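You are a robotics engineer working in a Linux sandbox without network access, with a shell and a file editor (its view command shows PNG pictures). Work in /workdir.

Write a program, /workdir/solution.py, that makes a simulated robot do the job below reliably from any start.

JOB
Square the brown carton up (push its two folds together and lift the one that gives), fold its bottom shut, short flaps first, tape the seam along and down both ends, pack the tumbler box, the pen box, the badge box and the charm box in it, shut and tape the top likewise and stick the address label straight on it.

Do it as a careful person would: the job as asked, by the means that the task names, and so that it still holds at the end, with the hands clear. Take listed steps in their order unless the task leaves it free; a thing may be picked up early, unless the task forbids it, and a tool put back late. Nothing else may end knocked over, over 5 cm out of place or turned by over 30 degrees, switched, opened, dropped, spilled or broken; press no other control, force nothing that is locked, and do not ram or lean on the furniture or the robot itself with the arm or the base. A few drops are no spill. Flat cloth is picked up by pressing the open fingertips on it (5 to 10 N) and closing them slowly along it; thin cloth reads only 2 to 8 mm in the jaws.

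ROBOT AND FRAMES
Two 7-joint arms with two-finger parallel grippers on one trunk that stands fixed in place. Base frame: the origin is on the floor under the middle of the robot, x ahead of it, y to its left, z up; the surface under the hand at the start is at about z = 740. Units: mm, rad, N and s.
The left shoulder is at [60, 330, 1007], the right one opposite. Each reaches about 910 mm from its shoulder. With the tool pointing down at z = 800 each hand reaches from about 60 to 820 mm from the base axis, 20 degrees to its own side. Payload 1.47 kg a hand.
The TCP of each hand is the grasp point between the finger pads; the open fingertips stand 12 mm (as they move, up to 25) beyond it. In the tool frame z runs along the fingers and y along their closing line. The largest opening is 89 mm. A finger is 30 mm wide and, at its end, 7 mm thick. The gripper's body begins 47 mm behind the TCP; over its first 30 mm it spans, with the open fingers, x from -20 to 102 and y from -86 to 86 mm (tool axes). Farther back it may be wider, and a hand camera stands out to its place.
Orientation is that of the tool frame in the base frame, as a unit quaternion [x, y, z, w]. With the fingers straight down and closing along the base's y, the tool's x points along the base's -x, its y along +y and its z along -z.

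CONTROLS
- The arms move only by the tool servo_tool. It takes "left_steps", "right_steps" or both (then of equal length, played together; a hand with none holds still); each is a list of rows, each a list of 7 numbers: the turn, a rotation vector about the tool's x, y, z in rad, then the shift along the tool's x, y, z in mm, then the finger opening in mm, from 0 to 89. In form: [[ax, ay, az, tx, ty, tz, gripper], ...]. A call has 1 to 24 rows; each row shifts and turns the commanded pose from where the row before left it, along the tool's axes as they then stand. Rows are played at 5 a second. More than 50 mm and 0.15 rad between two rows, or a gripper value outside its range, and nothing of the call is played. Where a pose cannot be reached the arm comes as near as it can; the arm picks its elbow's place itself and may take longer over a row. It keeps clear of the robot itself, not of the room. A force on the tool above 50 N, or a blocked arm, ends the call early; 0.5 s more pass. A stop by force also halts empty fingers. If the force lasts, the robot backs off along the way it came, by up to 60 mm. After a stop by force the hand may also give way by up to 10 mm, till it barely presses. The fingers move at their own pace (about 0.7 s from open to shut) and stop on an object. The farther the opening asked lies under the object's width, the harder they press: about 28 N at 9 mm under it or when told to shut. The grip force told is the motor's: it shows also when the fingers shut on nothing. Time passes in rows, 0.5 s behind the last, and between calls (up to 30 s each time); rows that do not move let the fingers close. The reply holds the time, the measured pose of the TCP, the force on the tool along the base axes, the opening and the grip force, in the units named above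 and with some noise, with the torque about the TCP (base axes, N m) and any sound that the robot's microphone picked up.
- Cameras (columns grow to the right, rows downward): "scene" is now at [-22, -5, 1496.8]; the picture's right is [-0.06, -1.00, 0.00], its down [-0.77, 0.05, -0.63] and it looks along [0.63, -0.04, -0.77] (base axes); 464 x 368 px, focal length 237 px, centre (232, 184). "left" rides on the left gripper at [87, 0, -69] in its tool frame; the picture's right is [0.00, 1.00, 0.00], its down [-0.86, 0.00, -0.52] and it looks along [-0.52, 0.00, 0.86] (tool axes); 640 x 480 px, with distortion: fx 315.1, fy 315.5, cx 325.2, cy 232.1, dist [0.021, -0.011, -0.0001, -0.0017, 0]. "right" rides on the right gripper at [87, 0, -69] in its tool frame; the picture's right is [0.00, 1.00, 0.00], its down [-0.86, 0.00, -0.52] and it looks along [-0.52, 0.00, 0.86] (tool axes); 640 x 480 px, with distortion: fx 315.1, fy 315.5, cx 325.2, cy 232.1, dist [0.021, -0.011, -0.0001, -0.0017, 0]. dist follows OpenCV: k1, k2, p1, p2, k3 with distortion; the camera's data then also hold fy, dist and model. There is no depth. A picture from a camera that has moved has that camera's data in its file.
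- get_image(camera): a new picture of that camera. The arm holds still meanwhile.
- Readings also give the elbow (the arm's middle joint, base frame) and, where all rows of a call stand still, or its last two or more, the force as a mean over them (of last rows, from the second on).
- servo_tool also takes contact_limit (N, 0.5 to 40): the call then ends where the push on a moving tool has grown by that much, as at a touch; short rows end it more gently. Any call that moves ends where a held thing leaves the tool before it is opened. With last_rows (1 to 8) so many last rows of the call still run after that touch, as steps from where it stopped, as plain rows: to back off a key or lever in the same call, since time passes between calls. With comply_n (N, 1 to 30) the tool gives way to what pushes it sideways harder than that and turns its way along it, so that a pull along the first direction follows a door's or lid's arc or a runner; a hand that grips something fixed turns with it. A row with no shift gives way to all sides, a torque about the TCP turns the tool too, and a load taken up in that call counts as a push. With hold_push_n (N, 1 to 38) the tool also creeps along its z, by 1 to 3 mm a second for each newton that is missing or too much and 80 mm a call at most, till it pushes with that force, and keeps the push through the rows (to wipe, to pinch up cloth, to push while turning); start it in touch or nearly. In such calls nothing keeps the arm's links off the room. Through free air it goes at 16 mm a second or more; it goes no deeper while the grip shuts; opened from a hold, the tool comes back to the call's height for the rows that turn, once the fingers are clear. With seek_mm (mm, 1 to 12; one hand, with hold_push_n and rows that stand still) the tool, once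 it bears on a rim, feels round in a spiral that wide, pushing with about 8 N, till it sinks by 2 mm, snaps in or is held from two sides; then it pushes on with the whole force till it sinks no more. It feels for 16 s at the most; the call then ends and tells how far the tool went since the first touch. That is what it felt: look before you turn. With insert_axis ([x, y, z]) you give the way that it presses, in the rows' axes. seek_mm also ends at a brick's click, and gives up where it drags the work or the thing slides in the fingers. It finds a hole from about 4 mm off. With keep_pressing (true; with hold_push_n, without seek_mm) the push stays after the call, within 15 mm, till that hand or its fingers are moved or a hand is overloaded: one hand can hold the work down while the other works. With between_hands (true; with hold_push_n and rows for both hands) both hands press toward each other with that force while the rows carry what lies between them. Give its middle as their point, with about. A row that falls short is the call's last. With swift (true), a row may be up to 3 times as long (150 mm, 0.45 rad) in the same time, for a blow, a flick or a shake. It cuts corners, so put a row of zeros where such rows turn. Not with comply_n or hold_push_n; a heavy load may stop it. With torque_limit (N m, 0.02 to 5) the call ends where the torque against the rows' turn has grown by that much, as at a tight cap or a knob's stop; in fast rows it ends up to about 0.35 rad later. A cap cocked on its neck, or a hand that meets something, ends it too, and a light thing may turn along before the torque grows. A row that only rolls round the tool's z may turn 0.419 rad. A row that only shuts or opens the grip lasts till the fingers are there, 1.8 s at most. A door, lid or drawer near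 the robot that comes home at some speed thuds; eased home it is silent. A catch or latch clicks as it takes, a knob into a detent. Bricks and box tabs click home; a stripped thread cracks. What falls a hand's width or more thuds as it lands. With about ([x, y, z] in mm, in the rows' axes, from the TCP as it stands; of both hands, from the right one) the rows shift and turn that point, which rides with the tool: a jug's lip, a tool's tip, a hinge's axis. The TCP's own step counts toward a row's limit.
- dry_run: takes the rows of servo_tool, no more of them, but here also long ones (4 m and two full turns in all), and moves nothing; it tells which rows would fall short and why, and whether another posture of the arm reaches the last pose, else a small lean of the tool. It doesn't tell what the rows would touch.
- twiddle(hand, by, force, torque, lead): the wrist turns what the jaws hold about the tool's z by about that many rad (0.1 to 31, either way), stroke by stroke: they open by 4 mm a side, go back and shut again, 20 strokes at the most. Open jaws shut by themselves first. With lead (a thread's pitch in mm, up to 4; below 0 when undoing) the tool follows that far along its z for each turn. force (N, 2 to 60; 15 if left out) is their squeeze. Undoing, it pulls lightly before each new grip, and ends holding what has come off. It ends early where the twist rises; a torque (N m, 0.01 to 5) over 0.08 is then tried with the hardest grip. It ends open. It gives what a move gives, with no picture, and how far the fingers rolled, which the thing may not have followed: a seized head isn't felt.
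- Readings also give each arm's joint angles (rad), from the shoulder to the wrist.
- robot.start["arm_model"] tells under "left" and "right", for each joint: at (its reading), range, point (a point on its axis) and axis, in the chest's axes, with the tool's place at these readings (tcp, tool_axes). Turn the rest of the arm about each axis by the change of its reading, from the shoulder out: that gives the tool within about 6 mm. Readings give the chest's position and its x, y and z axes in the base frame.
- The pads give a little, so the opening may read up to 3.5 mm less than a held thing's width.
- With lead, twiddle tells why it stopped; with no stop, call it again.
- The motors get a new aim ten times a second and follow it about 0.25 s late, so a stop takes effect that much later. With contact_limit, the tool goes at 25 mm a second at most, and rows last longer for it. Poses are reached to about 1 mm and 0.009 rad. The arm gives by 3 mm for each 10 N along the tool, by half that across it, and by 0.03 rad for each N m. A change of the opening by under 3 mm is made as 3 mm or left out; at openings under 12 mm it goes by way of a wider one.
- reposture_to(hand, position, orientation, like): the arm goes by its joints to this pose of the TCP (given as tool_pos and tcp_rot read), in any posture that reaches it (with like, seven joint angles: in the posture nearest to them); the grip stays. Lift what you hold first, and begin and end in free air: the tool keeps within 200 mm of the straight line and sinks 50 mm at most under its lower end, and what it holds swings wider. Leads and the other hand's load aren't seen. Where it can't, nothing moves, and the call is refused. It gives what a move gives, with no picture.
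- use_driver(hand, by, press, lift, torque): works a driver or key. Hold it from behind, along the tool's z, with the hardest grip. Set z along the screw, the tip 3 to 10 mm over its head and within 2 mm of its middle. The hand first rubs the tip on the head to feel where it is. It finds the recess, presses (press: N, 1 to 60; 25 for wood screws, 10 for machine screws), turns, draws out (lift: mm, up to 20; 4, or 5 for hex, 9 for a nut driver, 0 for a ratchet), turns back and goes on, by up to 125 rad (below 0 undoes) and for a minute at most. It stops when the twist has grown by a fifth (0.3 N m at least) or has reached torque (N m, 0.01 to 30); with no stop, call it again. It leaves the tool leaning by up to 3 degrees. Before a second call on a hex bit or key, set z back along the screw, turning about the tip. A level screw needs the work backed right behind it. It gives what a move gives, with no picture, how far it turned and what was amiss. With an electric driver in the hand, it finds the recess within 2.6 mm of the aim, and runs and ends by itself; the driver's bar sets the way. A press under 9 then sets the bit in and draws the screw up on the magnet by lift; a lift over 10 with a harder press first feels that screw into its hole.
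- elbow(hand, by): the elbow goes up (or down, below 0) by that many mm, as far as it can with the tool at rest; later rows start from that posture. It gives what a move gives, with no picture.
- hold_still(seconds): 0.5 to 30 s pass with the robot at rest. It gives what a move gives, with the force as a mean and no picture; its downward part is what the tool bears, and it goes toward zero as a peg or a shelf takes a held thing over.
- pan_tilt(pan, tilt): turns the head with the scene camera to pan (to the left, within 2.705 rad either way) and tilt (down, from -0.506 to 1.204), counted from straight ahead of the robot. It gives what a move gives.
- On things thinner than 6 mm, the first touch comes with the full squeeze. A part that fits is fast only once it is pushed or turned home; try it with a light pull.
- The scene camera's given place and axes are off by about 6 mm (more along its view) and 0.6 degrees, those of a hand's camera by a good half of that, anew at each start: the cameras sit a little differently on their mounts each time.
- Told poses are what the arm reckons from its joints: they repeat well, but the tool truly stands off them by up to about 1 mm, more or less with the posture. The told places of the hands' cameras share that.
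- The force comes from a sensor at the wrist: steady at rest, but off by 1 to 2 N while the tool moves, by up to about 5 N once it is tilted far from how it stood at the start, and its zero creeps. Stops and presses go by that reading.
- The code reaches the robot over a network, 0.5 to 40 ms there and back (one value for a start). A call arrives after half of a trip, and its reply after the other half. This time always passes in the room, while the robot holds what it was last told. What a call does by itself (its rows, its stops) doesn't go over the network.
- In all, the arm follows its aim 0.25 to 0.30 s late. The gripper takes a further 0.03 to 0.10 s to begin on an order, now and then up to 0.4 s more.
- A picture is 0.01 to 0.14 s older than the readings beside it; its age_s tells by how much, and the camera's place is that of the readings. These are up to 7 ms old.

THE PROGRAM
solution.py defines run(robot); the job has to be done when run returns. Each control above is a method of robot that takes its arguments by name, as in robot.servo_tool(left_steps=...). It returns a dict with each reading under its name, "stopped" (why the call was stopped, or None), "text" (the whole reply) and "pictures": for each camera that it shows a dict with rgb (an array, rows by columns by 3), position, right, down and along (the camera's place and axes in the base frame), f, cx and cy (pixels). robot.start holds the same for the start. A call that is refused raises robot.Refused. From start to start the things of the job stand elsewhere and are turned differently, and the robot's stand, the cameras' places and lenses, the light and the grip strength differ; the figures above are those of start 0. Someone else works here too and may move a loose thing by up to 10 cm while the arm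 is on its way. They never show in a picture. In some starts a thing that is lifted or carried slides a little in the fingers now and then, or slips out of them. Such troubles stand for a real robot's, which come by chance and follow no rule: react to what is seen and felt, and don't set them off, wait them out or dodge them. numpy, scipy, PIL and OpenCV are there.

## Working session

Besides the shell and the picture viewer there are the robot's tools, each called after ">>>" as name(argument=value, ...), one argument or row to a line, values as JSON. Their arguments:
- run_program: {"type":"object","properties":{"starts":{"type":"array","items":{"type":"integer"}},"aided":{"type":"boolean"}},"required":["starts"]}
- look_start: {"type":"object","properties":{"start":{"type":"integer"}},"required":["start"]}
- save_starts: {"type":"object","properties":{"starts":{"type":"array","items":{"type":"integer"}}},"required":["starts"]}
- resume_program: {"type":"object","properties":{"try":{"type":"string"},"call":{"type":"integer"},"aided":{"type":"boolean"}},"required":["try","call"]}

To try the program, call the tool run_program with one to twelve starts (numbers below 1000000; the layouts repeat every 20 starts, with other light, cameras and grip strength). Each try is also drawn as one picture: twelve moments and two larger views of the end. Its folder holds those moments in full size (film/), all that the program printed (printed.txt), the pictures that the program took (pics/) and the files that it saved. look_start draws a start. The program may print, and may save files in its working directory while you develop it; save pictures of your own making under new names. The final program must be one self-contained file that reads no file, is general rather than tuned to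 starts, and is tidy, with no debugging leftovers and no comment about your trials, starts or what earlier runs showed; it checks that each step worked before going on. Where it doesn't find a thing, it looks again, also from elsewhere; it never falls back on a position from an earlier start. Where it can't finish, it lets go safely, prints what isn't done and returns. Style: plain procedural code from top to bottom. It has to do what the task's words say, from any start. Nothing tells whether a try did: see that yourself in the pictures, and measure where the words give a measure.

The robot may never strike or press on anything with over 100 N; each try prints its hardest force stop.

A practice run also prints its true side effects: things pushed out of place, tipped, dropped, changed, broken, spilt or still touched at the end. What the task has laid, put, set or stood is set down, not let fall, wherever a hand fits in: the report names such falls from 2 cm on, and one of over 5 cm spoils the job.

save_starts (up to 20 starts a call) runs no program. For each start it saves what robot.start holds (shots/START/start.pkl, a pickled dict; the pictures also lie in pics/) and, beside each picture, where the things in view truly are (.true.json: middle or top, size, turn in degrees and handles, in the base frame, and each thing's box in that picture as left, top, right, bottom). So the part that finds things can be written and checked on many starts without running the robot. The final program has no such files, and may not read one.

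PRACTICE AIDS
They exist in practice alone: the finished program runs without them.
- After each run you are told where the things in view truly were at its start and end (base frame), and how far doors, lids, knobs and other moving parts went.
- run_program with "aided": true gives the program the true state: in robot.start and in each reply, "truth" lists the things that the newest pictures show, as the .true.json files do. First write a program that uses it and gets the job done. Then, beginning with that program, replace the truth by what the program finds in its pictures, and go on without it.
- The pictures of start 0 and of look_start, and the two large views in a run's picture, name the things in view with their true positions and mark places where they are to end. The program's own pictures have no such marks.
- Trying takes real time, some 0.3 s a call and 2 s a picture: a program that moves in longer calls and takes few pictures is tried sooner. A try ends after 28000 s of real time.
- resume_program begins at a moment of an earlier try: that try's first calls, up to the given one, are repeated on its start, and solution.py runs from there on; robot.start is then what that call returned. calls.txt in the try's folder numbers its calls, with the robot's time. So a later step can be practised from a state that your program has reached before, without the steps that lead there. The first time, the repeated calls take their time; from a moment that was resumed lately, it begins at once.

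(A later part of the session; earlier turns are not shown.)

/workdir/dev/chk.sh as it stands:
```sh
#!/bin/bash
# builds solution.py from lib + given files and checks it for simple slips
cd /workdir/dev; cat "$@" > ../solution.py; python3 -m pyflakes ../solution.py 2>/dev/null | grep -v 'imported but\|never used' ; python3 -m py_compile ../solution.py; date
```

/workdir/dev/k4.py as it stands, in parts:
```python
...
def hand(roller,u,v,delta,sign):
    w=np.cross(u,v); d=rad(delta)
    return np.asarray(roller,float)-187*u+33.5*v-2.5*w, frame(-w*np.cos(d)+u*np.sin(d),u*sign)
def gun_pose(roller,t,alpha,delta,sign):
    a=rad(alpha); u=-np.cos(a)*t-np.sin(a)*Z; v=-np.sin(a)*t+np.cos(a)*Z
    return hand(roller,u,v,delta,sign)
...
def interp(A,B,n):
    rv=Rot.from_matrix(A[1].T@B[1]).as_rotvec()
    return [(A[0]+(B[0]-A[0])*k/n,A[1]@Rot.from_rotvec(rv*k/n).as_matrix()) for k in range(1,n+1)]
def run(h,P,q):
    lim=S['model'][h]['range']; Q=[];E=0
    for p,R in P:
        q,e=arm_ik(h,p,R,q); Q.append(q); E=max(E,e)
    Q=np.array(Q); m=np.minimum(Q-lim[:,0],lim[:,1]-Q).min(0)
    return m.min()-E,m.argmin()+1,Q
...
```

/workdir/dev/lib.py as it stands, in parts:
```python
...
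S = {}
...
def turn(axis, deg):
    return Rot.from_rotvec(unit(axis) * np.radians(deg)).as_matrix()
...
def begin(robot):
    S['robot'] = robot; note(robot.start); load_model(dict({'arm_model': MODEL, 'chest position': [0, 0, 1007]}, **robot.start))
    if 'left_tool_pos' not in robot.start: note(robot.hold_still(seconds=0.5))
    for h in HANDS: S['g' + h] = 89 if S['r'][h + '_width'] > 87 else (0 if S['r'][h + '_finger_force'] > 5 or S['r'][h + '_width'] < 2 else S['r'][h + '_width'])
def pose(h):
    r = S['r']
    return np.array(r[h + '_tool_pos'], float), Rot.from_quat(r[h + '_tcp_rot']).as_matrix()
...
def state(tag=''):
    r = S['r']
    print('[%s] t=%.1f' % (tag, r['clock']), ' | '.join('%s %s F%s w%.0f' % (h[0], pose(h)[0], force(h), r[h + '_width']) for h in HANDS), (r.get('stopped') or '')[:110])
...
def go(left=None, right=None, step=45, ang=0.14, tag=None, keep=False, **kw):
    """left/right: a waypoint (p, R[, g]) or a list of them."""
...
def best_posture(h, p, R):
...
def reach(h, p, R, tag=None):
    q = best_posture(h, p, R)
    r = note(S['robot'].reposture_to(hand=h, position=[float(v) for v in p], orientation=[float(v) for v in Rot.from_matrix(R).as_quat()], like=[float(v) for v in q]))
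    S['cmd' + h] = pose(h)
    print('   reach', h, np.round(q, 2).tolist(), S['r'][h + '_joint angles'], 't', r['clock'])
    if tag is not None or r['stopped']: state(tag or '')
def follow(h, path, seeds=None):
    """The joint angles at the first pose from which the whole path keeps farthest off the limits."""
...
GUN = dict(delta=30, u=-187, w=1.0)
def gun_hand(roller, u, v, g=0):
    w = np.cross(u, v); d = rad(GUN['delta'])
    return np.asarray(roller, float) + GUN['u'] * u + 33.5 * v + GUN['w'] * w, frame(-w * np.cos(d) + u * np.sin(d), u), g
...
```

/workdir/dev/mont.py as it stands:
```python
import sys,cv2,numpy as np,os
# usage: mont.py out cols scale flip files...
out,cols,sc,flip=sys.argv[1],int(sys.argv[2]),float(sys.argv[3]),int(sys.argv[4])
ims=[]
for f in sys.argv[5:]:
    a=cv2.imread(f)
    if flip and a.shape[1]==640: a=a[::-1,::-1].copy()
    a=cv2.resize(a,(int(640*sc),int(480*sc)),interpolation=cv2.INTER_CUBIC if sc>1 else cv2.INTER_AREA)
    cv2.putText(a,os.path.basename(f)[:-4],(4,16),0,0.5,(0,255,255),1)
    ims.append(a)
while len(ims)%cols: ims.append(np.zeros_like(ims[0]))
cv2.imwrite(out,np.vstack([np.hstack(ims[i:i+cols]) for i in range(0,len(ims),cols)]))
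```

>>> resume_program(
  try="019_start0",
  call=144,
)

```text
start 0: the program ran to its end; ended at 272 s after 37 calls; force stops 0; side effects: none; picture: runs/021_start0/film.png
truly, at the start (base frame, mm): brown carton middle [440.0, -160.0, 742.0], turned -90.0 degrees; tumbler box middle [538.0, 242.0, 768.0], turned -148.0 degrees; brown carton inside top [395.0, -160.0, 828.0], turned -90.0 degrees; pen box middle [388.0, 87.0, 752.0], turned -77.0 degrees; badge box middle [618.0, -77.0, 755.0], turned 21.0 degrees; charm box middle [511.0, 8.0, 752.0], turned 122.0 degrees; address label middle [650.0, 75.0, 830.0], turned -90.0 degrees; brown carton back bottom flap middle [346.0, -330.0, 752.0], turned to 0.0 degrees (shut 90.0, open 0.0); brown carton back wall middle [440.0, -330.0, 752.0], turned to 178.0 degrees (shut 90.0, open 0.0); brown carton front bottom flap middle [346.0, -160.0, 742.0], turned to 0.0 degrees (shut 90.0, open 0.0); brown carton left bottom flap middle [350.0, -125.0, 749.0], turned to 0.0 degrees (shut 90.0, open 0.0); brown carton left wall middle [440.0, -125.0, 749.0], turned to 2.0 degrees (shut 90.0, open 0.0); brown carton back top flap middle [534.0, -330.0, 752.0], turned to 0.0 degrees (shut 90.0, open 0.0); brown carton front top flap middle [534.0, -160.0, 742.0], turned to 0.0 degrees (shut 90.0, open 0.0); brown carton left top flap middle [530.0, -125.0, 749.0], turned to 0.0 degrees (shut 90.0, open 0.0); label block middle [650.0, 75.0, 785.0], turned -90.0 degrees
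truly, at the end (base frame, mm): brown carton middle [399.0, -241.0, 876.0], turned -90.0 degrees; tumbler box middle [538.0, 242.0, 768.0], turned -148.0 degrees; brown carton inside top [486.0, -241.0, 921.0], turned -90.0 degrees; pen box middle [388.0, 87.0, 752.0], turned -77.0 degrees; badge box middle [618.0, -77.0, 755.0], turned 21.0 degrees; charm box middle [511.0, 8.0, 752.0], turned 122.0 degrees; address label middle [650.0, 75.0, 830.0], turned -90.0 degrees; brown carton left bottom flap middle [486.0, -162.0, 923.0], turned to 90.0 degrees (shut 90.0, open 0.0); brown carton left wall middle [486.0, -119.0, 876.0], turned to 90.0 degrees (shut 90.0, open 0.0); brown carton right wall middle [486.0, -363.0, 876.0], turned to 90.0 degrees (shut 90.0, open 0.0); brown carton right bottom flap middle [485.0, -319.0, 923.0], turned to 90.0 degrees (shut 90.0, open 0.0); brown carton back bottom flap middle [529.0, -241.0, 927.0], turned to 90.3 degrees (shut 90.0, open 0.0); brown carton front bottom flap middle [442.0, -241.0, 927.0], turned to 90.3 degrees (shut 90.0, open 0.0); brown carton back wall middle [573.0, -241.0, 876.0], turned to 90.0 degrees (shut 90.0, open 0.0); brown carton left top flap middle [486.0, -119.0, 787.0], turned to -0.0 degrees (shut 90.0, open 0.0); brown carton right top flap middle [485.0, -363.0, 787.0], turned to -0.0 degrees (shut 90.0, open 0.0)
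truly, parts that move: brown carton back bottom flap turns from 90 (shut) to 0 (open) degrees: 0 at the start, 0 to 90.3 on the way, 90.3 at the end; brown carton back wall turns from 90 (shut) to 0 (open) degrees: 178 at the start, 90 to 178 on the way, 90 at the end; brown carton front bottom flap turns from 90 (shut) to 0 (open) degrees: 0 at the start, 0 to 90.3 on the way, 90.3 at the end; brown carton left bottom flap turns from 90 (shut) to 0 (open) degrees: 0 at the start, 0 to 90 on the way, 90 at the end; brown carton left wall turns from 90 (shut) to 0 (open) degrees: 2 at the start, 2 to 90 on the way, 90 at the end; brown carton back top flap turns from 90 (shut) to 0 (open) degrees: 0 at the start, 0 to 1.8 on the way, 1 at the end; brown carton front top flap turns from 90 (shut) to 0 (open) degrees: 0 at the start, 0 to 1.4 on the way, 0.9 at the end; brown carton left top flap turns from 90 (shut) to 0 (open) degrees: 0 at the start, 0 to 0 on the way, -0 at the end
4 [-0.9 -7.6 -3.7] [-0.7 -0.1 16.4] [-1.08, -0.04, 0.05] 
s -120 dz -35 a 84 [-0.7 -6.2 -4.8] [-0.9  0.9 16.7] [-0.94, -0.15, -0.02] heard: rip
s -120 dz -25 a 84 [-1.1 -6.5 -4.7] [-0.8  1.2 16.7] [-0.95, -0.02, -0.03] 
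s -120 dz -15 a 84 [-1.  -6.6 -4.5] [-0.3  1.1 16.5] [-0.9, -0.11, 0.07] heard: rip
s -120 dz -8 a 84 [-1.2 -6.6 -4.6] [-0.6  1.4 16.7] [-0.91, 0.02, 0.04] 
s -120 dz -25 a 84 [-0.9 -6.5 -3.9] [-0.4  0.4 16.6] [-0.93, -0.06, 0.02] heard: rip
s -120 dz -40 a 84 [-1.  -6.4 -3.5] [ 0.  -0.4 16.2] [-0.92, -0.06, 0.0] heard: rip
s -120 dz -55 a 84 [-0.5 -6.8 -3.8] [ 0.  -0.6 16.2] [-0.99, -0.1, 0.02] 
s -120 dz -65 a 84 [-0.7 -6.5 -3.6] [ 0.3 -1.3 16. ] [-0.94, -0.12, 0.07] 
s -170 dz -20 a 84 [-0.9 -0.8 -4.3] [ 0.9 -2.2 15.6] [0.16, -0.08, 0.1] 
s -170 dz 60 a 84 [-1.  -0.8 -4.3] [ 0.3 -1.8 15.9] [0.17, -0.08, 0.1] heard: snap
s -60 dz 60 a 84 [-0.6 -1.  -4.1] [ 0.3 -1.8 15.9] [0.17, -0.04, 0.13] 
s -60 dz 20 a 84 [-0.8 -0.6 -4. ] [ 0.5 -1.7 15.9] [0.16, -0.04, 0.08] 
s -60 dz 12 a 84 [-0.7 -0.7 -1.6] [ 0.3 -1.8 15.8] [0.18, -0.02, 0.08] 
s -60 dz 9 a 84 [-0.8 -1.1  3.3] [ 0.5 -1.8 15.7] [0.18, 0.03, 0.09] heard: rip
s -60 dz 6 a 84 [-0.6 -1.3  6.8] [ 0.7 -2.1 15.7] [0.18, 0.03, 0.1] 
s -40 dz 6 a 84 [-0.5 -2.1  8.4] [ 0.3 -1.8 15.8] [0.0, 0.01, 0.1] heard: rip
s -20 dz 6 a 84 [-0.5 -2.4  8.9] [ 0.5 -2.1 15.6] [0.01, 0.04, 0.11] heard: rip
s -20 dz 40 a 84 [-0.8 -0.7 -4.3] [ 0.2 -1.5 15.9] [0.17, -0.09, 0.09] 
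s -60 dz 140 a 84 [-0.9 -0.7 -4.5] [ 0.1 -1.7 15.9] [0.15, -0.1, 0.09] heard: snap
[back] t=261.2 l [ 487.8 -160.3  948.6] F[-0.1 -1.6 16. ] w78 | r [ 431.3 -613.6  811.4] F[-0.6  0.  -4.4] w22 

[down] t=262.9 l [ 487.8 -160.3  948.6] F[ 0.1 -1.5 15.9] w78 | r [ 431.4 -615.5  774.1] F[-0.5 -0.4 -4.1] w22 
[open] t=264.2 l [ 487.8 -160.3  948.6] F[ 0.2 -1.7 15.8] w78 | r [ 433.1 -615.9  773.6] F[-0.6 -0.3 -0.1] w50 
[up] t=266.1 l [ 487.9 -160.3  948.6] F[ 0.  -1.2 15.9] w78 | r [ 432.8 -615.1  901.2] F[-0.5 -0.4  0. ] w89 
   reach right [0.4, -0.17, -0.92, 2.14, 0.41, 1.25, 1.2] [0.358, -0.166, -0.881, 2.143, 0.422, 1.253, 1.192] t 269.2
   short left [ -1.9   1.6 -10. ] 0.8 [0.241, 0.391, 0.539, 1.906, 1.196, 0.539, -1.848] 83]
stopped in row 2 (left hand): the held thing left the tool; the commanded pose is now the measured one
[] t=270.8 l [ 486.  -158.7  950.6] F[-0.9 -0.3  1.8] w76 | r [ 459.4 -453.8  990.7] F[-0.4 -0.4 -0.2] w89 stopped in row 2 (left hand): the held thing left the tool; the commanded pose is now the measured one
```

```bash
cd /workdir; head -8 runs/021_start0/printed.txt | cut -c1-200; python3 dev/mont.py tmp/a.png 3 0.8 1 runs/021_start0/{l0,l1,l2,r0,l3,s1}.png
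```

```text
[begin] t=225.8 l [ 487.9 -160.6  948.7] F[ 0.2 -1.9 15.6] w78 | r [ 484.4 -384.5 1073.1] F[-0.9 -4.4 -4.1] w22 
s -125 dz -45 a 84 [-1.5 -5.6 -3.8] [-0.4 -1.  16.1] [-0.75, 0.04, 0.03] heard: rip
s -122 dz -45 a 84 [-0.9 -6.6 -3.6] [-0.4 -0.9 16. ] [-0.9, -0.05, 0.07] 
s -119 dz -45 a 84 [-0.9 -7.6 -3.7] [-0.7 -0.1 16.4] [-1.08, -0.04, 0.05] 
s -120 dz -35 a 84 [-0.7 -6.2 -4.8] [-0.9  0.9 16.7] [-0.94, -0.15, -0.02] heard: rip
s -120 dz -25 a 84 [-1.1 -6.5 -4.7] [-0.8  1.2 16.7] [-0.95, -0.02, -0.03] 
s -120 dz -15 a 84 [-1.  -6.6 -4.5] [-0.3  1.1 16.5] [-0.9, -0.11, 0.07] heard: rip
s -120 dz -8 a 84 [-1.2 -6.6 -4.6] [-0.6  1.4 16.7] [-0.91, 0.02, 0.04] 
```

View /workdir/tmp/a.png

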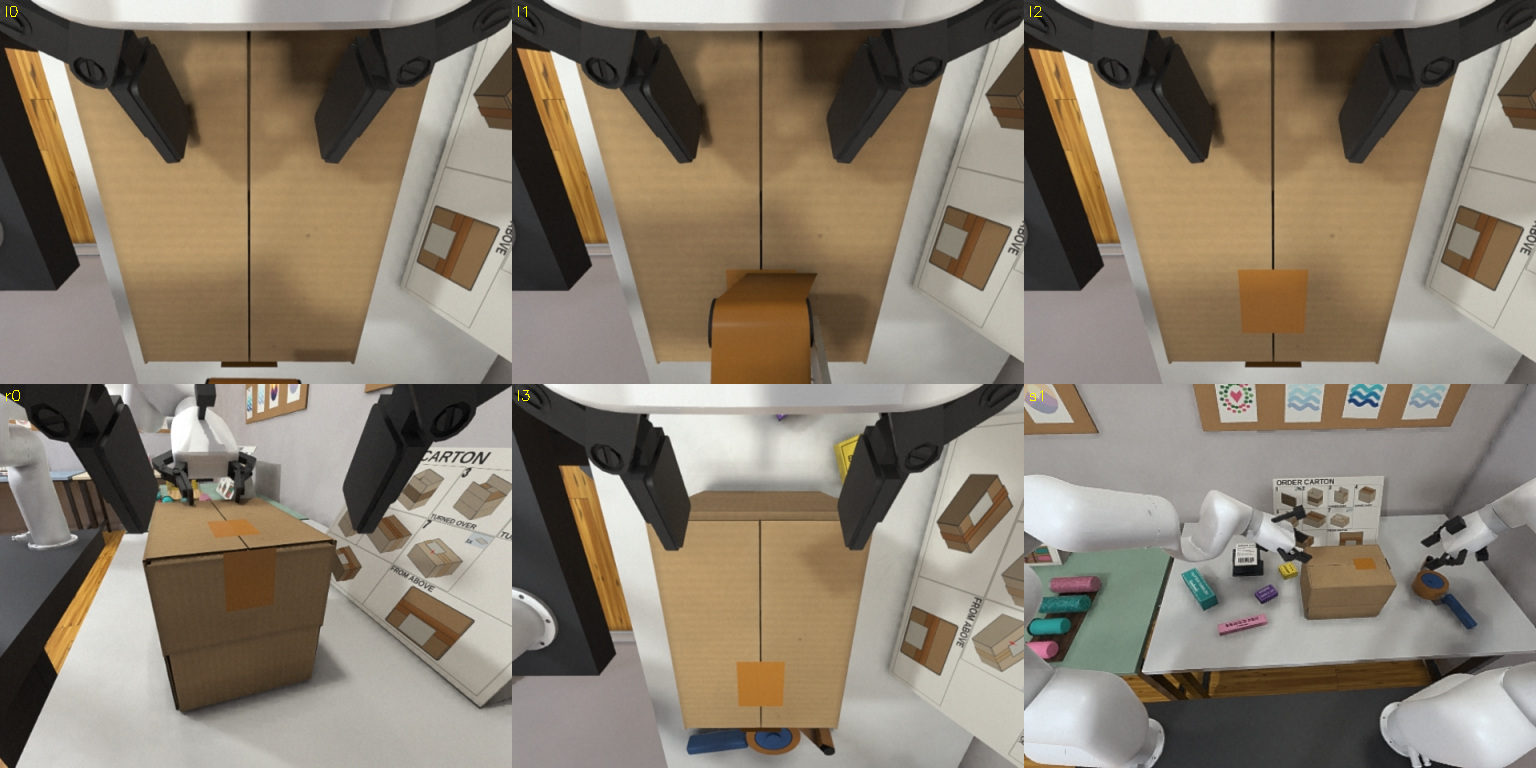

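```bash
cd /workdir; cat dev/maps.py; cat dev/k4.py; cat dev/geo.py; python3 dev/maps.py
```

```text
import json,glob,pickle,numpy as np,cv2,sys
from geo import *
ims=[]
for s in range(20):
    c=load(f'/workdir/shots/{s}/pics/000_scene.png')
    sc=3.0
    im=ortho(c,[1100,600,740],[0,-1,0],[-1,0,0],int(1550/sc),int(950/sc),sc)[...,::-1].copy()
    def px(x,y): return (int((600-y)/sc),int((1100-x)/sc))
    T={}
    for f in glob.glob(f'/workdir/shots/{s}/pics/*.true.json'):
        for t in json.load(open(f))['things']: T[t['name']]=t
    for n,t in T.items():
        if 'size' in t and 'centre' in t and n!='address label':
            a=np.radians(t['yaw']); u=np.array([np.cos(a),np.sin(a)]); v=np.array([-u[1],u[0]]); cc=np.array(t['centre'][:2]); L,W=t['size'][0]/2,t['size'][1]/2
            if n=='brown carton': cc=cc+85*u; L,W=205,136
            cv2.polylines(im,[np.array([px(*(cc+i*L*u+j*W*v)) for i,j in((1,1),(1,-1),(-1,-1),(-1,1))])],True,(0,255,255),1)
    for x in (300,500,700):
        for y in (300,0,-300,-600): cv2.drawMarker(im,px(x,y),(0,0,255),0,7)
    cv2.putText(im,str(s),(4,20),0,0.7,(0,0,255),2); ims.append(im)
cv2.imwrite('/workdir/tmp/a.png',np.vstack([np.hstack(ims[i:i+4]) for i in range(0,20,4)]))
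exec(open('/workdir/dev/lib.py').read())
np.set_printoptions(precision=2)
load_model({'arm_model':MODEL,'chest position':[0,0,1007]})
def hand(roller,u,v,delta,sign):
    w=np.cross(u,v); d=rad(delta)
    return np.asarray(roller,float)-187*u+33.5*v-2.5*w, frame(-w*np.cos(d)+u*np.sin(d),u*sign)
def gun_pose(roller,t,alpha,delta,sign):
    a=rad(alpha); u=-np.cos(a)*t-np.sin(a)*Z; v=-np.sin(a)*t+np.cos(a)*Z
    return hand(roller,u,v,delta,sign)
def tape(c,t,top,delta,sign):
    c=np.array([c[0],c[1],top])
    return [gun_pose(c+s*t+dz*Z,t,a,delta,sign) for s,dz,a in [(-160,-45,82),(-135,-45,82),(-135,0,80),(-120,12,78),(-40,12,70),(40,12,60),(120,12,45),(135,0,40),(135,-50,40),(135,-50,55)]]
def interp(A,B,n):
    rv=Rot.from_matrix(A[1].T@B[1]).as_rotvec()
    return [(A[0]+(B[0]-A[0])*k/n,A[1]@Rot.from_rotvec(rv*k/n).as_matrix()) for k in range(1,n+1)]
def run(h,P,q):
    lim=S['model'][h]['range']; Q=[];E=0
    for p,R in P:
        q,e=arm_ik(h,p,R,q); Q.append(q); E=max(E,e)
    Q=np.array(Q); m=np.minimum(Q-lim[:,0],lim[:,1]-Q).min(0)
    return m.min()-E,m.argmin()+1,Q
if __name__=='__main__':
  u=turn(Z,10)@X; v=np.cross(Z,u); roller=np.array([474,-591,771.5])+141.5*u-50.5*v
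  for sign,delta in ((1,30),(-1,20),(-1,0),(1,0)):
    for az,c in ((90,(485,-241)),(90,(560,-241)),(190,(540,-200))):
      t=turn(Z,az)@X; T=tape(c,t,929,delta,sign)
      G=hand(roller,u,v,delta,sign); U=(G[0]+200*Z,G[1])
      sc,q=follow('right',T); print(sign,delta,az,c,'tape alone %.2f'%sc,q)
      q0=best_posture('right',*G)
      mid=gun_pose([c[0]-40,c[1]-250,1050] if az==90 else [c[0]+100,c[1]-100,1050],t,10,delta,sign)
      for nm,P in (('direct',[G,U]+interp(U,T[0],20)+T),('via',[G,U]+interp(U,mid,15)+interp(mid,T[0],10)+T)):
        m,j,Q=run('right',P,q0); print('    ',nm,'%.2f j%d'%(m,j),Q[0],Q[-10],Q[-1])
import numpy as np, cv2, json
def load(p):
    c=json.load(open(p[:-4]+'.json')); c['rgb']=cv2.imread(p)[...,::-1].copy(); return c
def cam(c):
    R=np.column_stack([c['right'],c['down'],c['along']]); K=np.array([[c['f'],0,c['cx']],[0,c.get('fy',c['f']),c['cy']],[0,0,1.]]); return R,np.array(c['position'],float),K,np.array(c.get('dist',[0]*5),float)
def proj(c,P):
    R,t,K,d=cam(c); P=np.asarray(P,float).reshape(-1,3); q=(P-t)@R
    return cv2.projectPoints(q,np.zeros(3),np.zeros(3),K,d)[0].reshape(-1,2)
def ray(c,uv):
    R,t,K,d=cam(c); n=cv2.undistortPoints(np.asarray(uv,float).reshape(-1,1,2),K,d).reshape(-1,2)
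    v=np.c_[n,np.ones(len(n))]@R.T; return t,v/np.linalg.norm(v,axis=1)[:,None]
def onz(c,uv,z):
    t,v=ray(c,uv); return t+v*((z-t[2])/v[:,2])[:,None]
def tri(obs):
    A=np.zeros((3,3));b=np.zeros(3)
    for c,uv in obs:
        t,v=ray(c,uv);v=v[0];M=np.eye(3)-np.outer(v,v);A+=M;b+=M@t
    return np.linalg.solve(A,b)
def ortho(c,o,u,v,nu,nv,s):
    """image[j,i] = point o + u*i*s + v*j*s"""
    I,J=np.meshgrid(np.arange(nu),np.arange(nv))
    P=np.asarray(o,float)+I[...,None]*s*np.asarray(u,float)+J[...,None]*s*np.asarray(v,float)
    uv=proj(c,P).reshape(nv,nu,2).astype(np.float32)
    return cv2.remap(c['rgb'],uv[...,0],uv[...,1],cv2.INTER_CUBIC)
```

View /workdir/tmp/a.png

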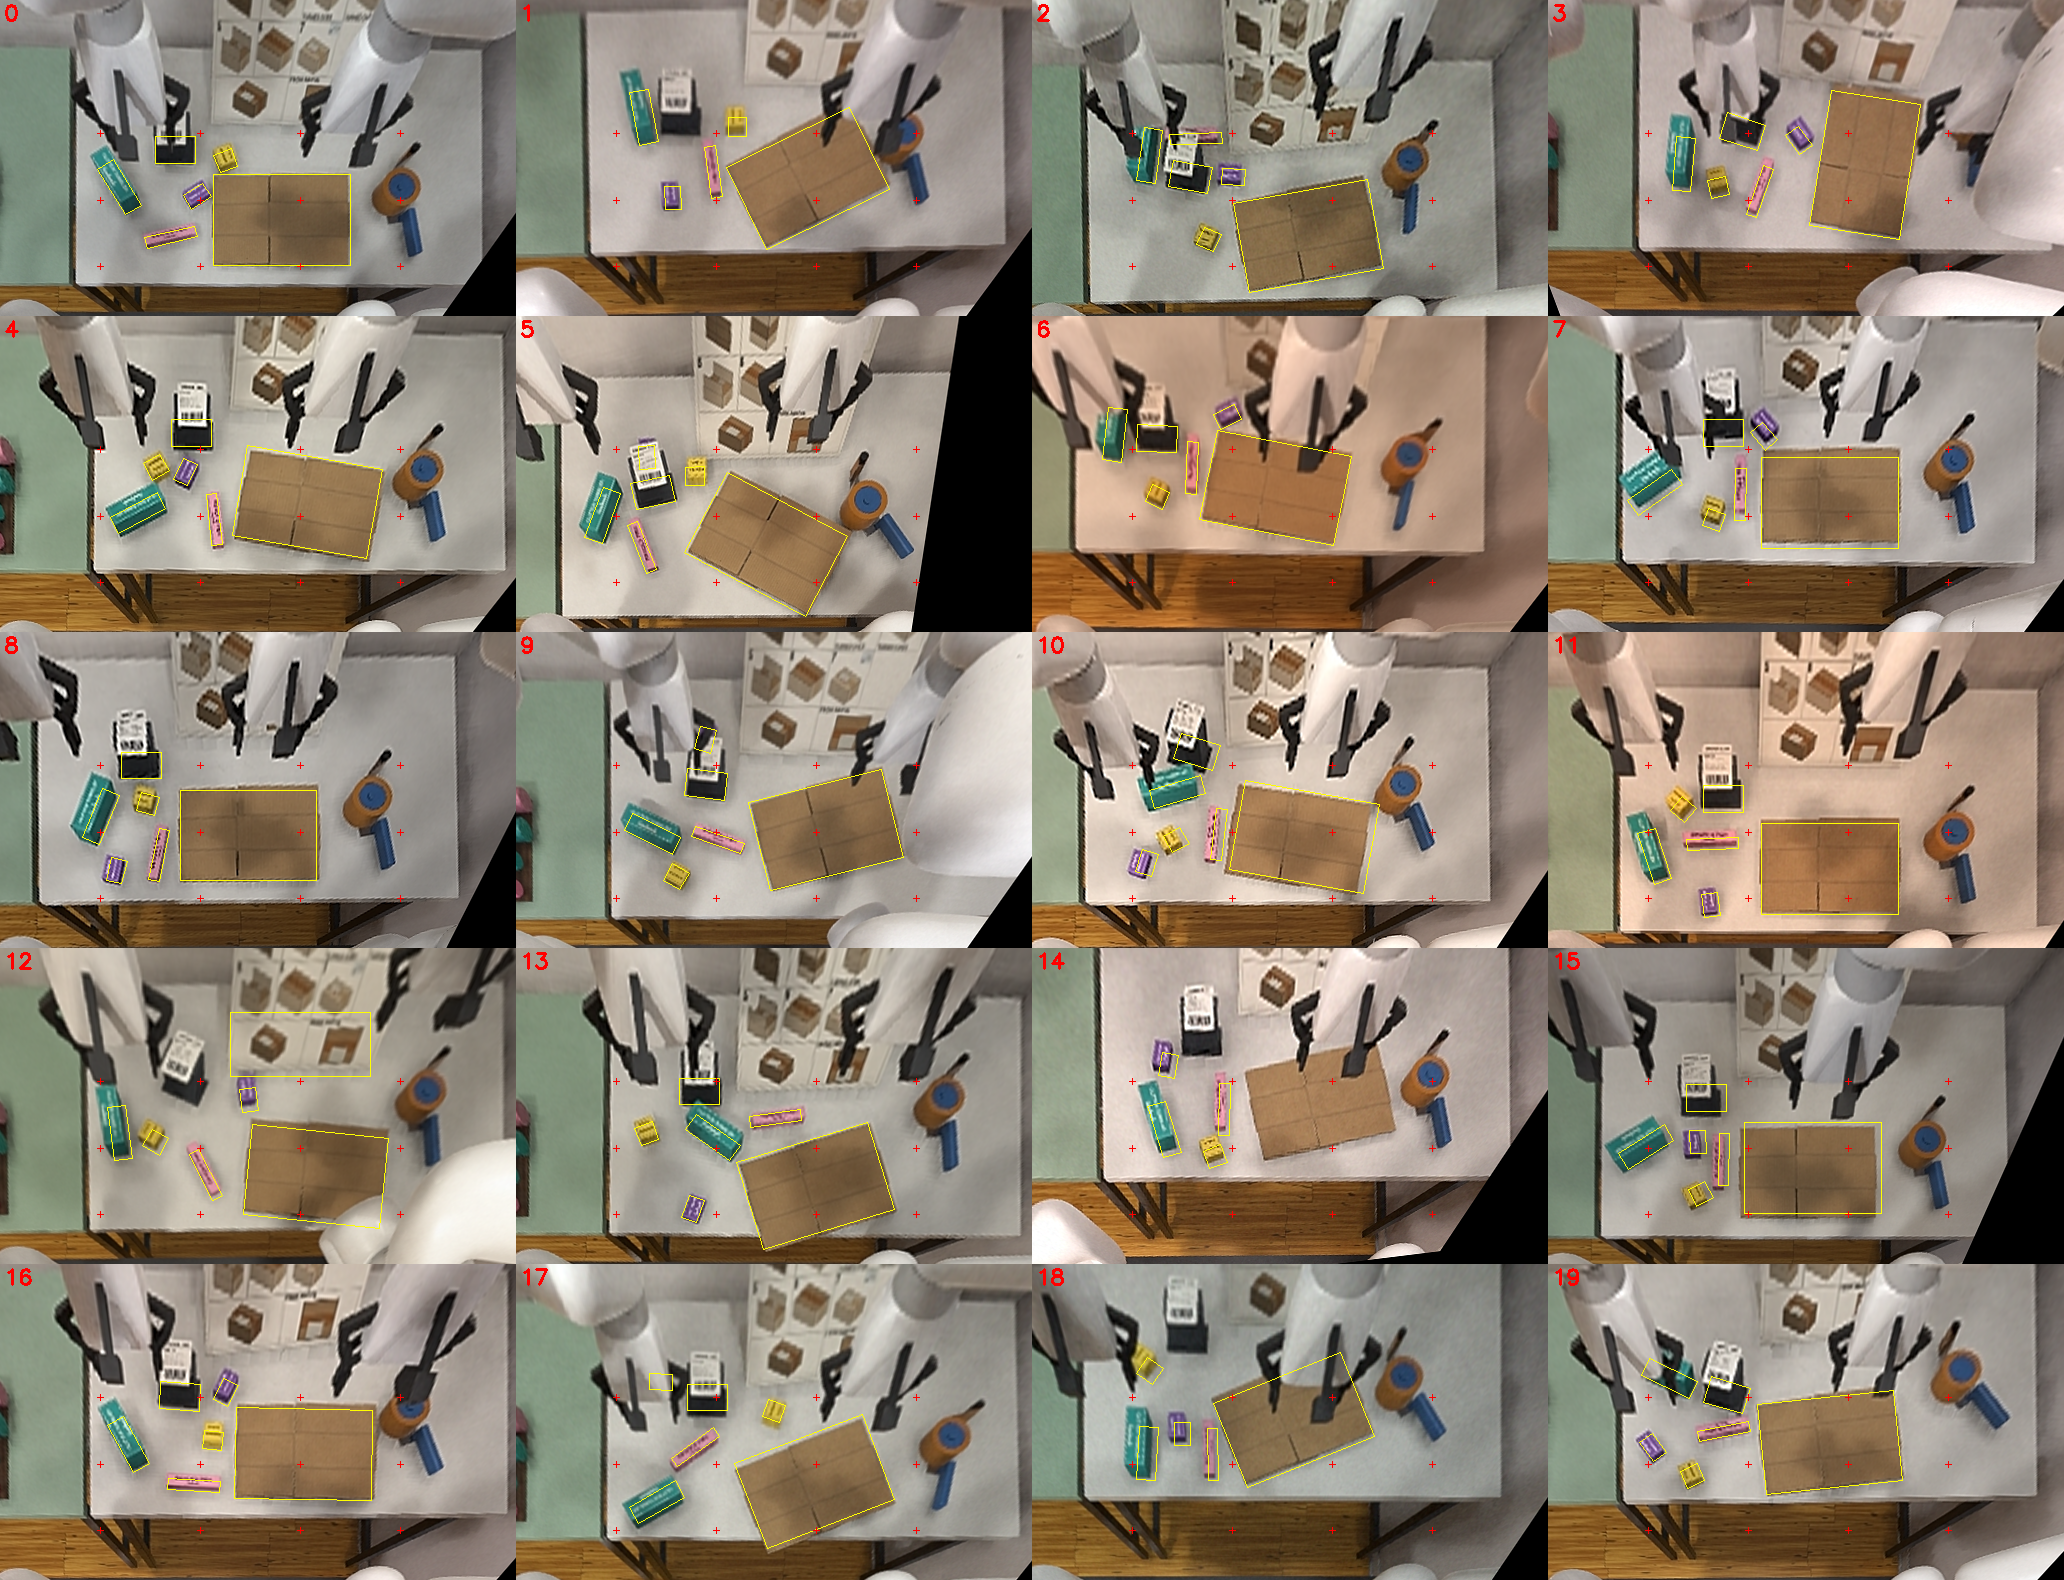

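```bash
cd /workdir/dev; cat > k5.py <<'E'
exec(open('/workdir/dev/k4.py').read().split("if __name__")[0])
def tape(c,t,top,delta,sign):
    c=np.array([c[0],c[1],top])
    W=[gun_pose(c+s*t+dz*Z,t,a,delta,sign) for s,dz,a in [(-155,-42,84),(-135,-42,84),(-135,0,78),(-120,12,74),(-40,12,66),(40,12,58),(120,12,48),(135,0,45),(135,-45,45),(160,-45,45)]]
    return W
for sign,delta in ((1,30),(1,15),(1,0),(-1,0),(-1,15)):
  for az in (135,150,165,180,195):
    out=[]
    for c,top in (((480,-200),929),((480,-260),929),((550,-200),929),((550,-260),929),((480,-230),848),((550,-230),848)):
        T=tape(c,turn(Z,az)@X,top,delta,sign); sc,q=follow('right',T)
        if q is None: out.append('   --    '); continue
        m,j,Q=run('right',T,q); out.append('%5.2f j%d '%(m,j))
    print(sign,delta,az,' '.join(out),Q[0],Q[-1])
E
time python3 k5.py
```

```text
1 30 135  0.18 j4  -0.02 j4   0.26 j4   0.09 j4   0.07 j4   0.24 j4  [ 2.12 -0.83 -2.16  1.46 -2.7  -0.64 -1.56] [ 1.04 -0.47 -0.11  2.84 -2.18  0.65 -1.56]
1 30 150 -0.25 j5  -0.23 j5   0.16 j4  -0.10 j4  -1.13 j4  -0.02 j4  [ 0.26  0.42 -0.6   1.78  1.44  1.2   1.03] [ 0.34 -0.96  0.77  3.    2.9   0.23  0.01]
1 30 165 -0.24 j5  -25.49 j2  -70.23 j4  -50.18 j4  -301.35 j1  -202.21 j1  [ 0.45  1.86 -2.12  1.59 -3.05  2.36  1.7 ] [ 3.05  1.64 -1.17  3.16 -3.05  1.09  1.18]
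1 30 180 -10.87 j4   0.09 j4   0.04 j4   0.16 j4  -38.40 j4  -0.06 j4  [-0.48  0.79  0.54  1.22  0.7   1.31  1.21] [-0.96 -1.01  0.23  3.12  1.18  1.83 -0.02]
1 30 195  0.28 j4   0.45 j4  -1.63 j1     --      0.21 j4   0.19 j4  [-0.21  1.    0.27  0.77  0.78  1.67  1.19] [-0.79 -0.38 -0.01  2.75  0.83  1.72 -0.28]
1 15 135  0.14 j4  -0.03 j4   0.26 j4   0.14 j4  -0.30 j5   0.00 j4  [ 1.95 -1.07 -2.    1.58 -2.49 -0.56 -1.99] [ 1.84 -1.03 -1.24  3.   -2.8   1.07 -1.91]
1 15 150 -0.24 j4  -0.22 j5   0.09 j4  -0.07 j4  -88.54 j4  -0.27 j5  [ 2.33 -1.24 -2.05  0.99 -2.78 -0.95 -1.73] [ 1.31 -1.38 -1.51  3.08 -3.04  0.37 -2.33]
1 15 165 -0.17 j4  -0.10 j5  -79.13 j4  -17.07 j4  -0.29 j5  -186.94 j1  [ 0.51  1.75 -1.85  1.6  -3.05  2.35  1.6 ] [ 3.05  1.48 -1.36  3.16 -3.05  1.44  0.8 ]
1 15 180 -0.08 j4   0.14 j4   0.17 j4   0.28 j4  -0.03 j4   0.11 j4  [-0.3   0.85  0.16  1.16  1.16  1.56  1.02] [-0.64 -0.48 -0.06  2.97  1.04  1.7  -0.22]
1 15 195  0.39 j4   0.54 j4  -1.46 j4     --      0.37 j4   0.37 j4  [-0.08  1.21 -0.29  0.54  1.48  1.96  1.16] [-0.01 -0.11 -0.73  2.6   0.75  1.8  -0.33]
1 0 135  0.03 j4  -0.20 j5   0.00 j5   0.06 j5  -28.02 j4  -1.74 j5  [ 0.83  1.64 -1.56  2.19 -3.05  2.15  1.51] [ 3.01  1.9  -1.11  2.94 -2.88  0.76  1.13]
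1 0 150 -0.18 j4  -0.08 j4  -0.05 j4  -0.05 j4  -14.98 j2  -0.29 j2  [ 1.85 -2.02 -1.37  1.85 -0.81  0.66  1.96] [ 1.16 -1.88 -2.44  2.98 -2.51  0.19  2.4 ]
1 0 165 -0.12 j5  -0.16 j5  -3.70 j4   0.03 j4  -0.28 j5  -0.05 j4  [-0.55  0.77  0.36  1.48  1.36  1.44  0.83] [-0.78 -0.49  0.39  3.11  1.51  1.81 -0.32]
1 0 180 -0.02 j4   0.13 j4   0.28 j4   0.39 j4   0.09 j4   0.31 j4  [-0.11  0.99 -0.25  1.09  1.64  1.89  0.95] [-0.08 -0.12 -0.56  2.8   0.96  1.78 -0.38]
1 0 195  0.49 j4   0.64 j4     --        --      0.47 j4     --     [-0.58  1.01  0.7   1.25  0.88  1.65  1.  ] [-1.56  0.05  0.76  2.61  0.56  1.98 -0.5 ]
-1 0 135 -0.09 j4  -0.20 j5   0.14 j4  -0.05 j4  -25.05 j4  -1.75 j5  [ 0.83  1.64 -1.56  2.19 -3.05  2.15 -1.63] [ 3.01  1.9  -1.11  2.94 -2.88  0.76 -2.01]
-1 0 150 -0.18 j4  -0.10 j5  -0.13 j4  -0.27 j2  -0.30 j5  -0.29 j2  [ 1.85 -2.02 -1.37  1.85 -0.81  0.66 -1.18] [ 1.16 -1.88 -2.44  2.98 -2.51  0.19 -0.75]
-1 0 165 -0.26 j5   0.08 j4  -3.85 j4  -0.18 j7  -0.28 j5  -9.99 j2  [ 2.11 -2.02 -1.2   1.54 -0.7   1.01 -1.3 ] [ 0.44 -1.78 -2.35  3.16 -0.97  0.87 -2.05]
-1 0 180 -0.18 j7  -0.29 j7  -0.28 j2  -0.26 j2  -0.30 j2  -0.27 j2  [ 2.33 -1.81 -1.28  1.17 -0.39  1.28 -1.51] [ 0.58 -1.93 -1.94  2.88 -0.53  1.25 -2.09]
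-1 0 195 -0.28 j2  -0.29 j2     --        --     -0.29 j2     --     [ 2.31 -1.82 -1.32  1.3  -0.33  1.43 -1.5 ] [ 0.59 -1.98 -1.8   2.66 -0.35  1.72 -2.09]
-1 15 135  0.15 j4  -0.03 j4   0.29 j4   0.16 j4  -0.18 j4   0.02 j5  [ 1.65 -1.82 -1.48  2.07 -1.32  0.5  -0.55] [ 1.91 -1.51 -1.58  3.03 -2.97  1.2   0.76]
-1 15 150 -0.07 j4  -0.17 j4   0.05 j4  -0.20 j5  -98.36 j4  -0.06 j4  [ 1.85 -1.85 -1.37  1.84 -0.99  0.74 -0.92] [ 1.23 -1.7  -2.    3.11 -2.85  0.45  0.05]
-1 15 165 -0.19 j5  -0.20 j5  -79.54 j4  -18.15 j4  -0.19 j4  -243.29 j1  [ 2.09 -1.85 -1.25  1.55 -0.83  1.03 -1.13] [ 3.05 -2.02  1.3   3.16  2.47 -1.66 -3.05]
-1 15 180 -0.08 j4   0.06 j4   0.03 j4  -0.01 j7  -2.10 j4  -0.29 j7  [-0.02  0.87 -0.35  1.15  1.48  1.77 -2.16] [ 0.23 -0.86 -1.01  3.03  0.67  1.22 -3.01]
-1 15 195 -0.07 j7  -0.28 j7     --        --     -0.28 j7  -0.25 j2  [ 2.78 -1.71 -0.8   0.58 -0.96  1.81 -1.46] [ 0.74 -2.02 -1.64  2.65 -0.51  1.51 -1.99]
real	0m37.609s
user	0m35.646s
sys	0m0.119s
```

```bash
cd /workdir/dev; cat > k5.py <<'E'
exec(open('/workdir/dev/k4.py').read().split("if __name__")[0])
def tape(c,t,top,delta,sign):
    c=np.array([c[0],c[1],top])
    W=[gun_pose(c+s*t+dz*Z,t,a,delta,sign) for s,dz,a in [(-155,-42,84),(-135,-42,84),(-135,0,78),(-120,12,74),(-40,12,66),(40,12,58),(120,12,48),(135,0,45),(135,-45,45),(150,-45,45)]]
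    return W
u=turn(Z,10)@X; v=np.cross(Z,u); roller=np.array([474,-591,771.5])+141.5*u-50.5*v
for sign,delta in ((1,30),(1,40)):
  for az in (105,112,120,128):
    out=[]; t=turn(Z,az)@X
    for c,top in (((470,-200),929),((470,-260),929),((530,-200),929),((530,-260),929),((470,-200),848),((470,-260),848),((530,-200),848),((530,-260),848)):
        T=tape(c,t,top,delta,sign); G=hand(roller,u,v,delta,sign); U=(G[0]+200*Z,G[1]); q0=best_posture('right',*G)
        m,j,Q=run('right',[G,U]+interp(U,T[0],20)+T,q0); out.append('%5.2f j%d '%(m,j))
    print(delta,az,' '.join(out),Q[-10],Q[-1])
E
time python3 k5.py
```

```text
30 105 -0.02 j7  -0.02 j7  -0.23 j7   0.05 j7  -0.04 j5   0.04 j5  -0.29 j5  -0.25 j5  [ 0.1  -0.17 -0.3   2.4   1.87  0.33  0.89] [-0.97 -1.14  1.71  1.94  3.05 -0.42  0.58]
30 112 -0.09 j7   0.17 j7   0.06 j7   0.18 j7  -0.04 j5   0.15 j5  -0.25 j5  -0.30 j5  [ 0.09 -0.1  -0.33  2.35  1.71  0.47  0.96] [-0.78 -1.11  1.64  2.15  3.05 -0.28  0.53]
30 120  0.20 j7   0.23 j4   0.24 j7   0.21 j4   0.08 j5   0.15 j5  -0.29 j5  -0.25 j5  [ 0.09 -0.02 -0.37  2.26  1.58  0.63  1.  ] [-0.55 -1.08  1.54  2.38  3.05 -0.13  0.47]
30 128  0.21 j4  -0.01 j4   0.26 j4   0.17 j4   0.08 j5   0.08 j5  -0.30 j5  -0.29 j5  [ 0.07  0.08 -0.39  2.16  1.5   0.78  1.01] [-0.32 -1.04  1.41  2.59  3.05  0.    0.38]
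40 105 -0.28 j7  -0.03 j7  -0.27 j7  -0.27 j7  -0.29 j7  -0.26 j7  -0.30 j7  -0.29 j7  [ 0.09 -0.17 -0.24  2.41  1.33  0.22  1.45] [-0.73 -1.38  1.58  2.35  0.71  0.47  3.05]
40 112 -0.04 j7   0.07 j7  -0.26 j7  -0.29 j7  -0.26 j7  -0.15 j7  -0.29 j7  -0.16 j7  [ 0.12 -0.11 -0.31  2.33  1.28  0.36  1.39] [-0.59 -1.31  1.58  2.51  0.79  0.33  2.93]
40 120  0.08 j7   0.19 j7  -0.26 j7   0.03 j7  -0.12 j7  -0.06 j7  -0.03 j7   0.17 j7  [ 0.15 -0.02 -0.38  2.23  1.25  0.52  1.33] [-0.42 -1.26  1.59  2.66  1.03  0.21  2.67]
40 128  0.22 j7   0.19 j4   0.10 j7   0.23 j4   0.05 j7  -0.05 j4   0.33 j4   0.21 j4  [ 0.16  0.07 -0.43  2.12  1.22  0.68  1.27] [-0.26 -1.16  1.59  2.78  1.37  0.08  2.29]
real	0m7.515s
user	0m6.546s
sys	0m0.152s
```

```bash
cd /workdir/dev; cat > e18.py <<'E'
import time
def rows_of(h, path):
    p0, R0 = pose(h); rows = []
    for w in path:
        p, R = w[:2]
        rows.append([float(v) for v in (*Rot.from_matrix(R0.T @ R).as_rotvec(), *(R0.T @ (p - p0)), S['g' + h])]); p0, R0 = p, R
    return rows
def run(robot):
    begin(robot); state('begin')
    u = turn(Z, 10) @ X; v = np.cross(Z, u); roller = np.array([474, -591, 771.5]) + 141.5 * u - 50.5 * v
    go(left=(pose('left')[0] + [0, 250, 0], None), right=(pose('right')[0] + [0, -100, 30], None, 0))
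    for delta, az, c, top in ((30, 120, (520, -230), 929), (30, 120, (520, -230), 848), (15, 120, (520, -230), 848), (30, 120, (470, -230), 848), (30, 112, (520, -230), 848)):
        GUN['delta'] = delta; t = turn(Z, az) @ X; c = np.array([*c, top]); f = np.cross(t, Z)
        G = lambda dz: gun_hand(roller + dz * Z, u, v, 0)
        T = [gun_pose(c + s * t + dz * Z, t, a) for s, dz, a in [(-155,-42,84),(-135,0,78),(-40,12,70),(40,12,60),(120,12,48),(135,0,45),(135,-45,45)]]
        print('---', delta, az, c)
        reach('right', *G(200)[:2])
        t0 = time.time(); r = robot.dry_run(right_steps=rows_of('right', T)); print(time.time() - t0, r['text'][-500:], list(r))
        for i, w in enumerate(T):
            go(right=w); print(S['r']['right_joint angles'], S['r']['right_elbow'], S['r']['clock'])
        go(right=[gun_pose(c + 120 * t + 60 * Z, t, 60), gun_pose(c - 150 * t + 60 * Z, t, 80), G(200)]); print('back', S['r']['right_joint angles'])
E
./chk.sh lib.py e18.py
```

```text
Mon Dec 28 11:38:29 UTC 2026
```

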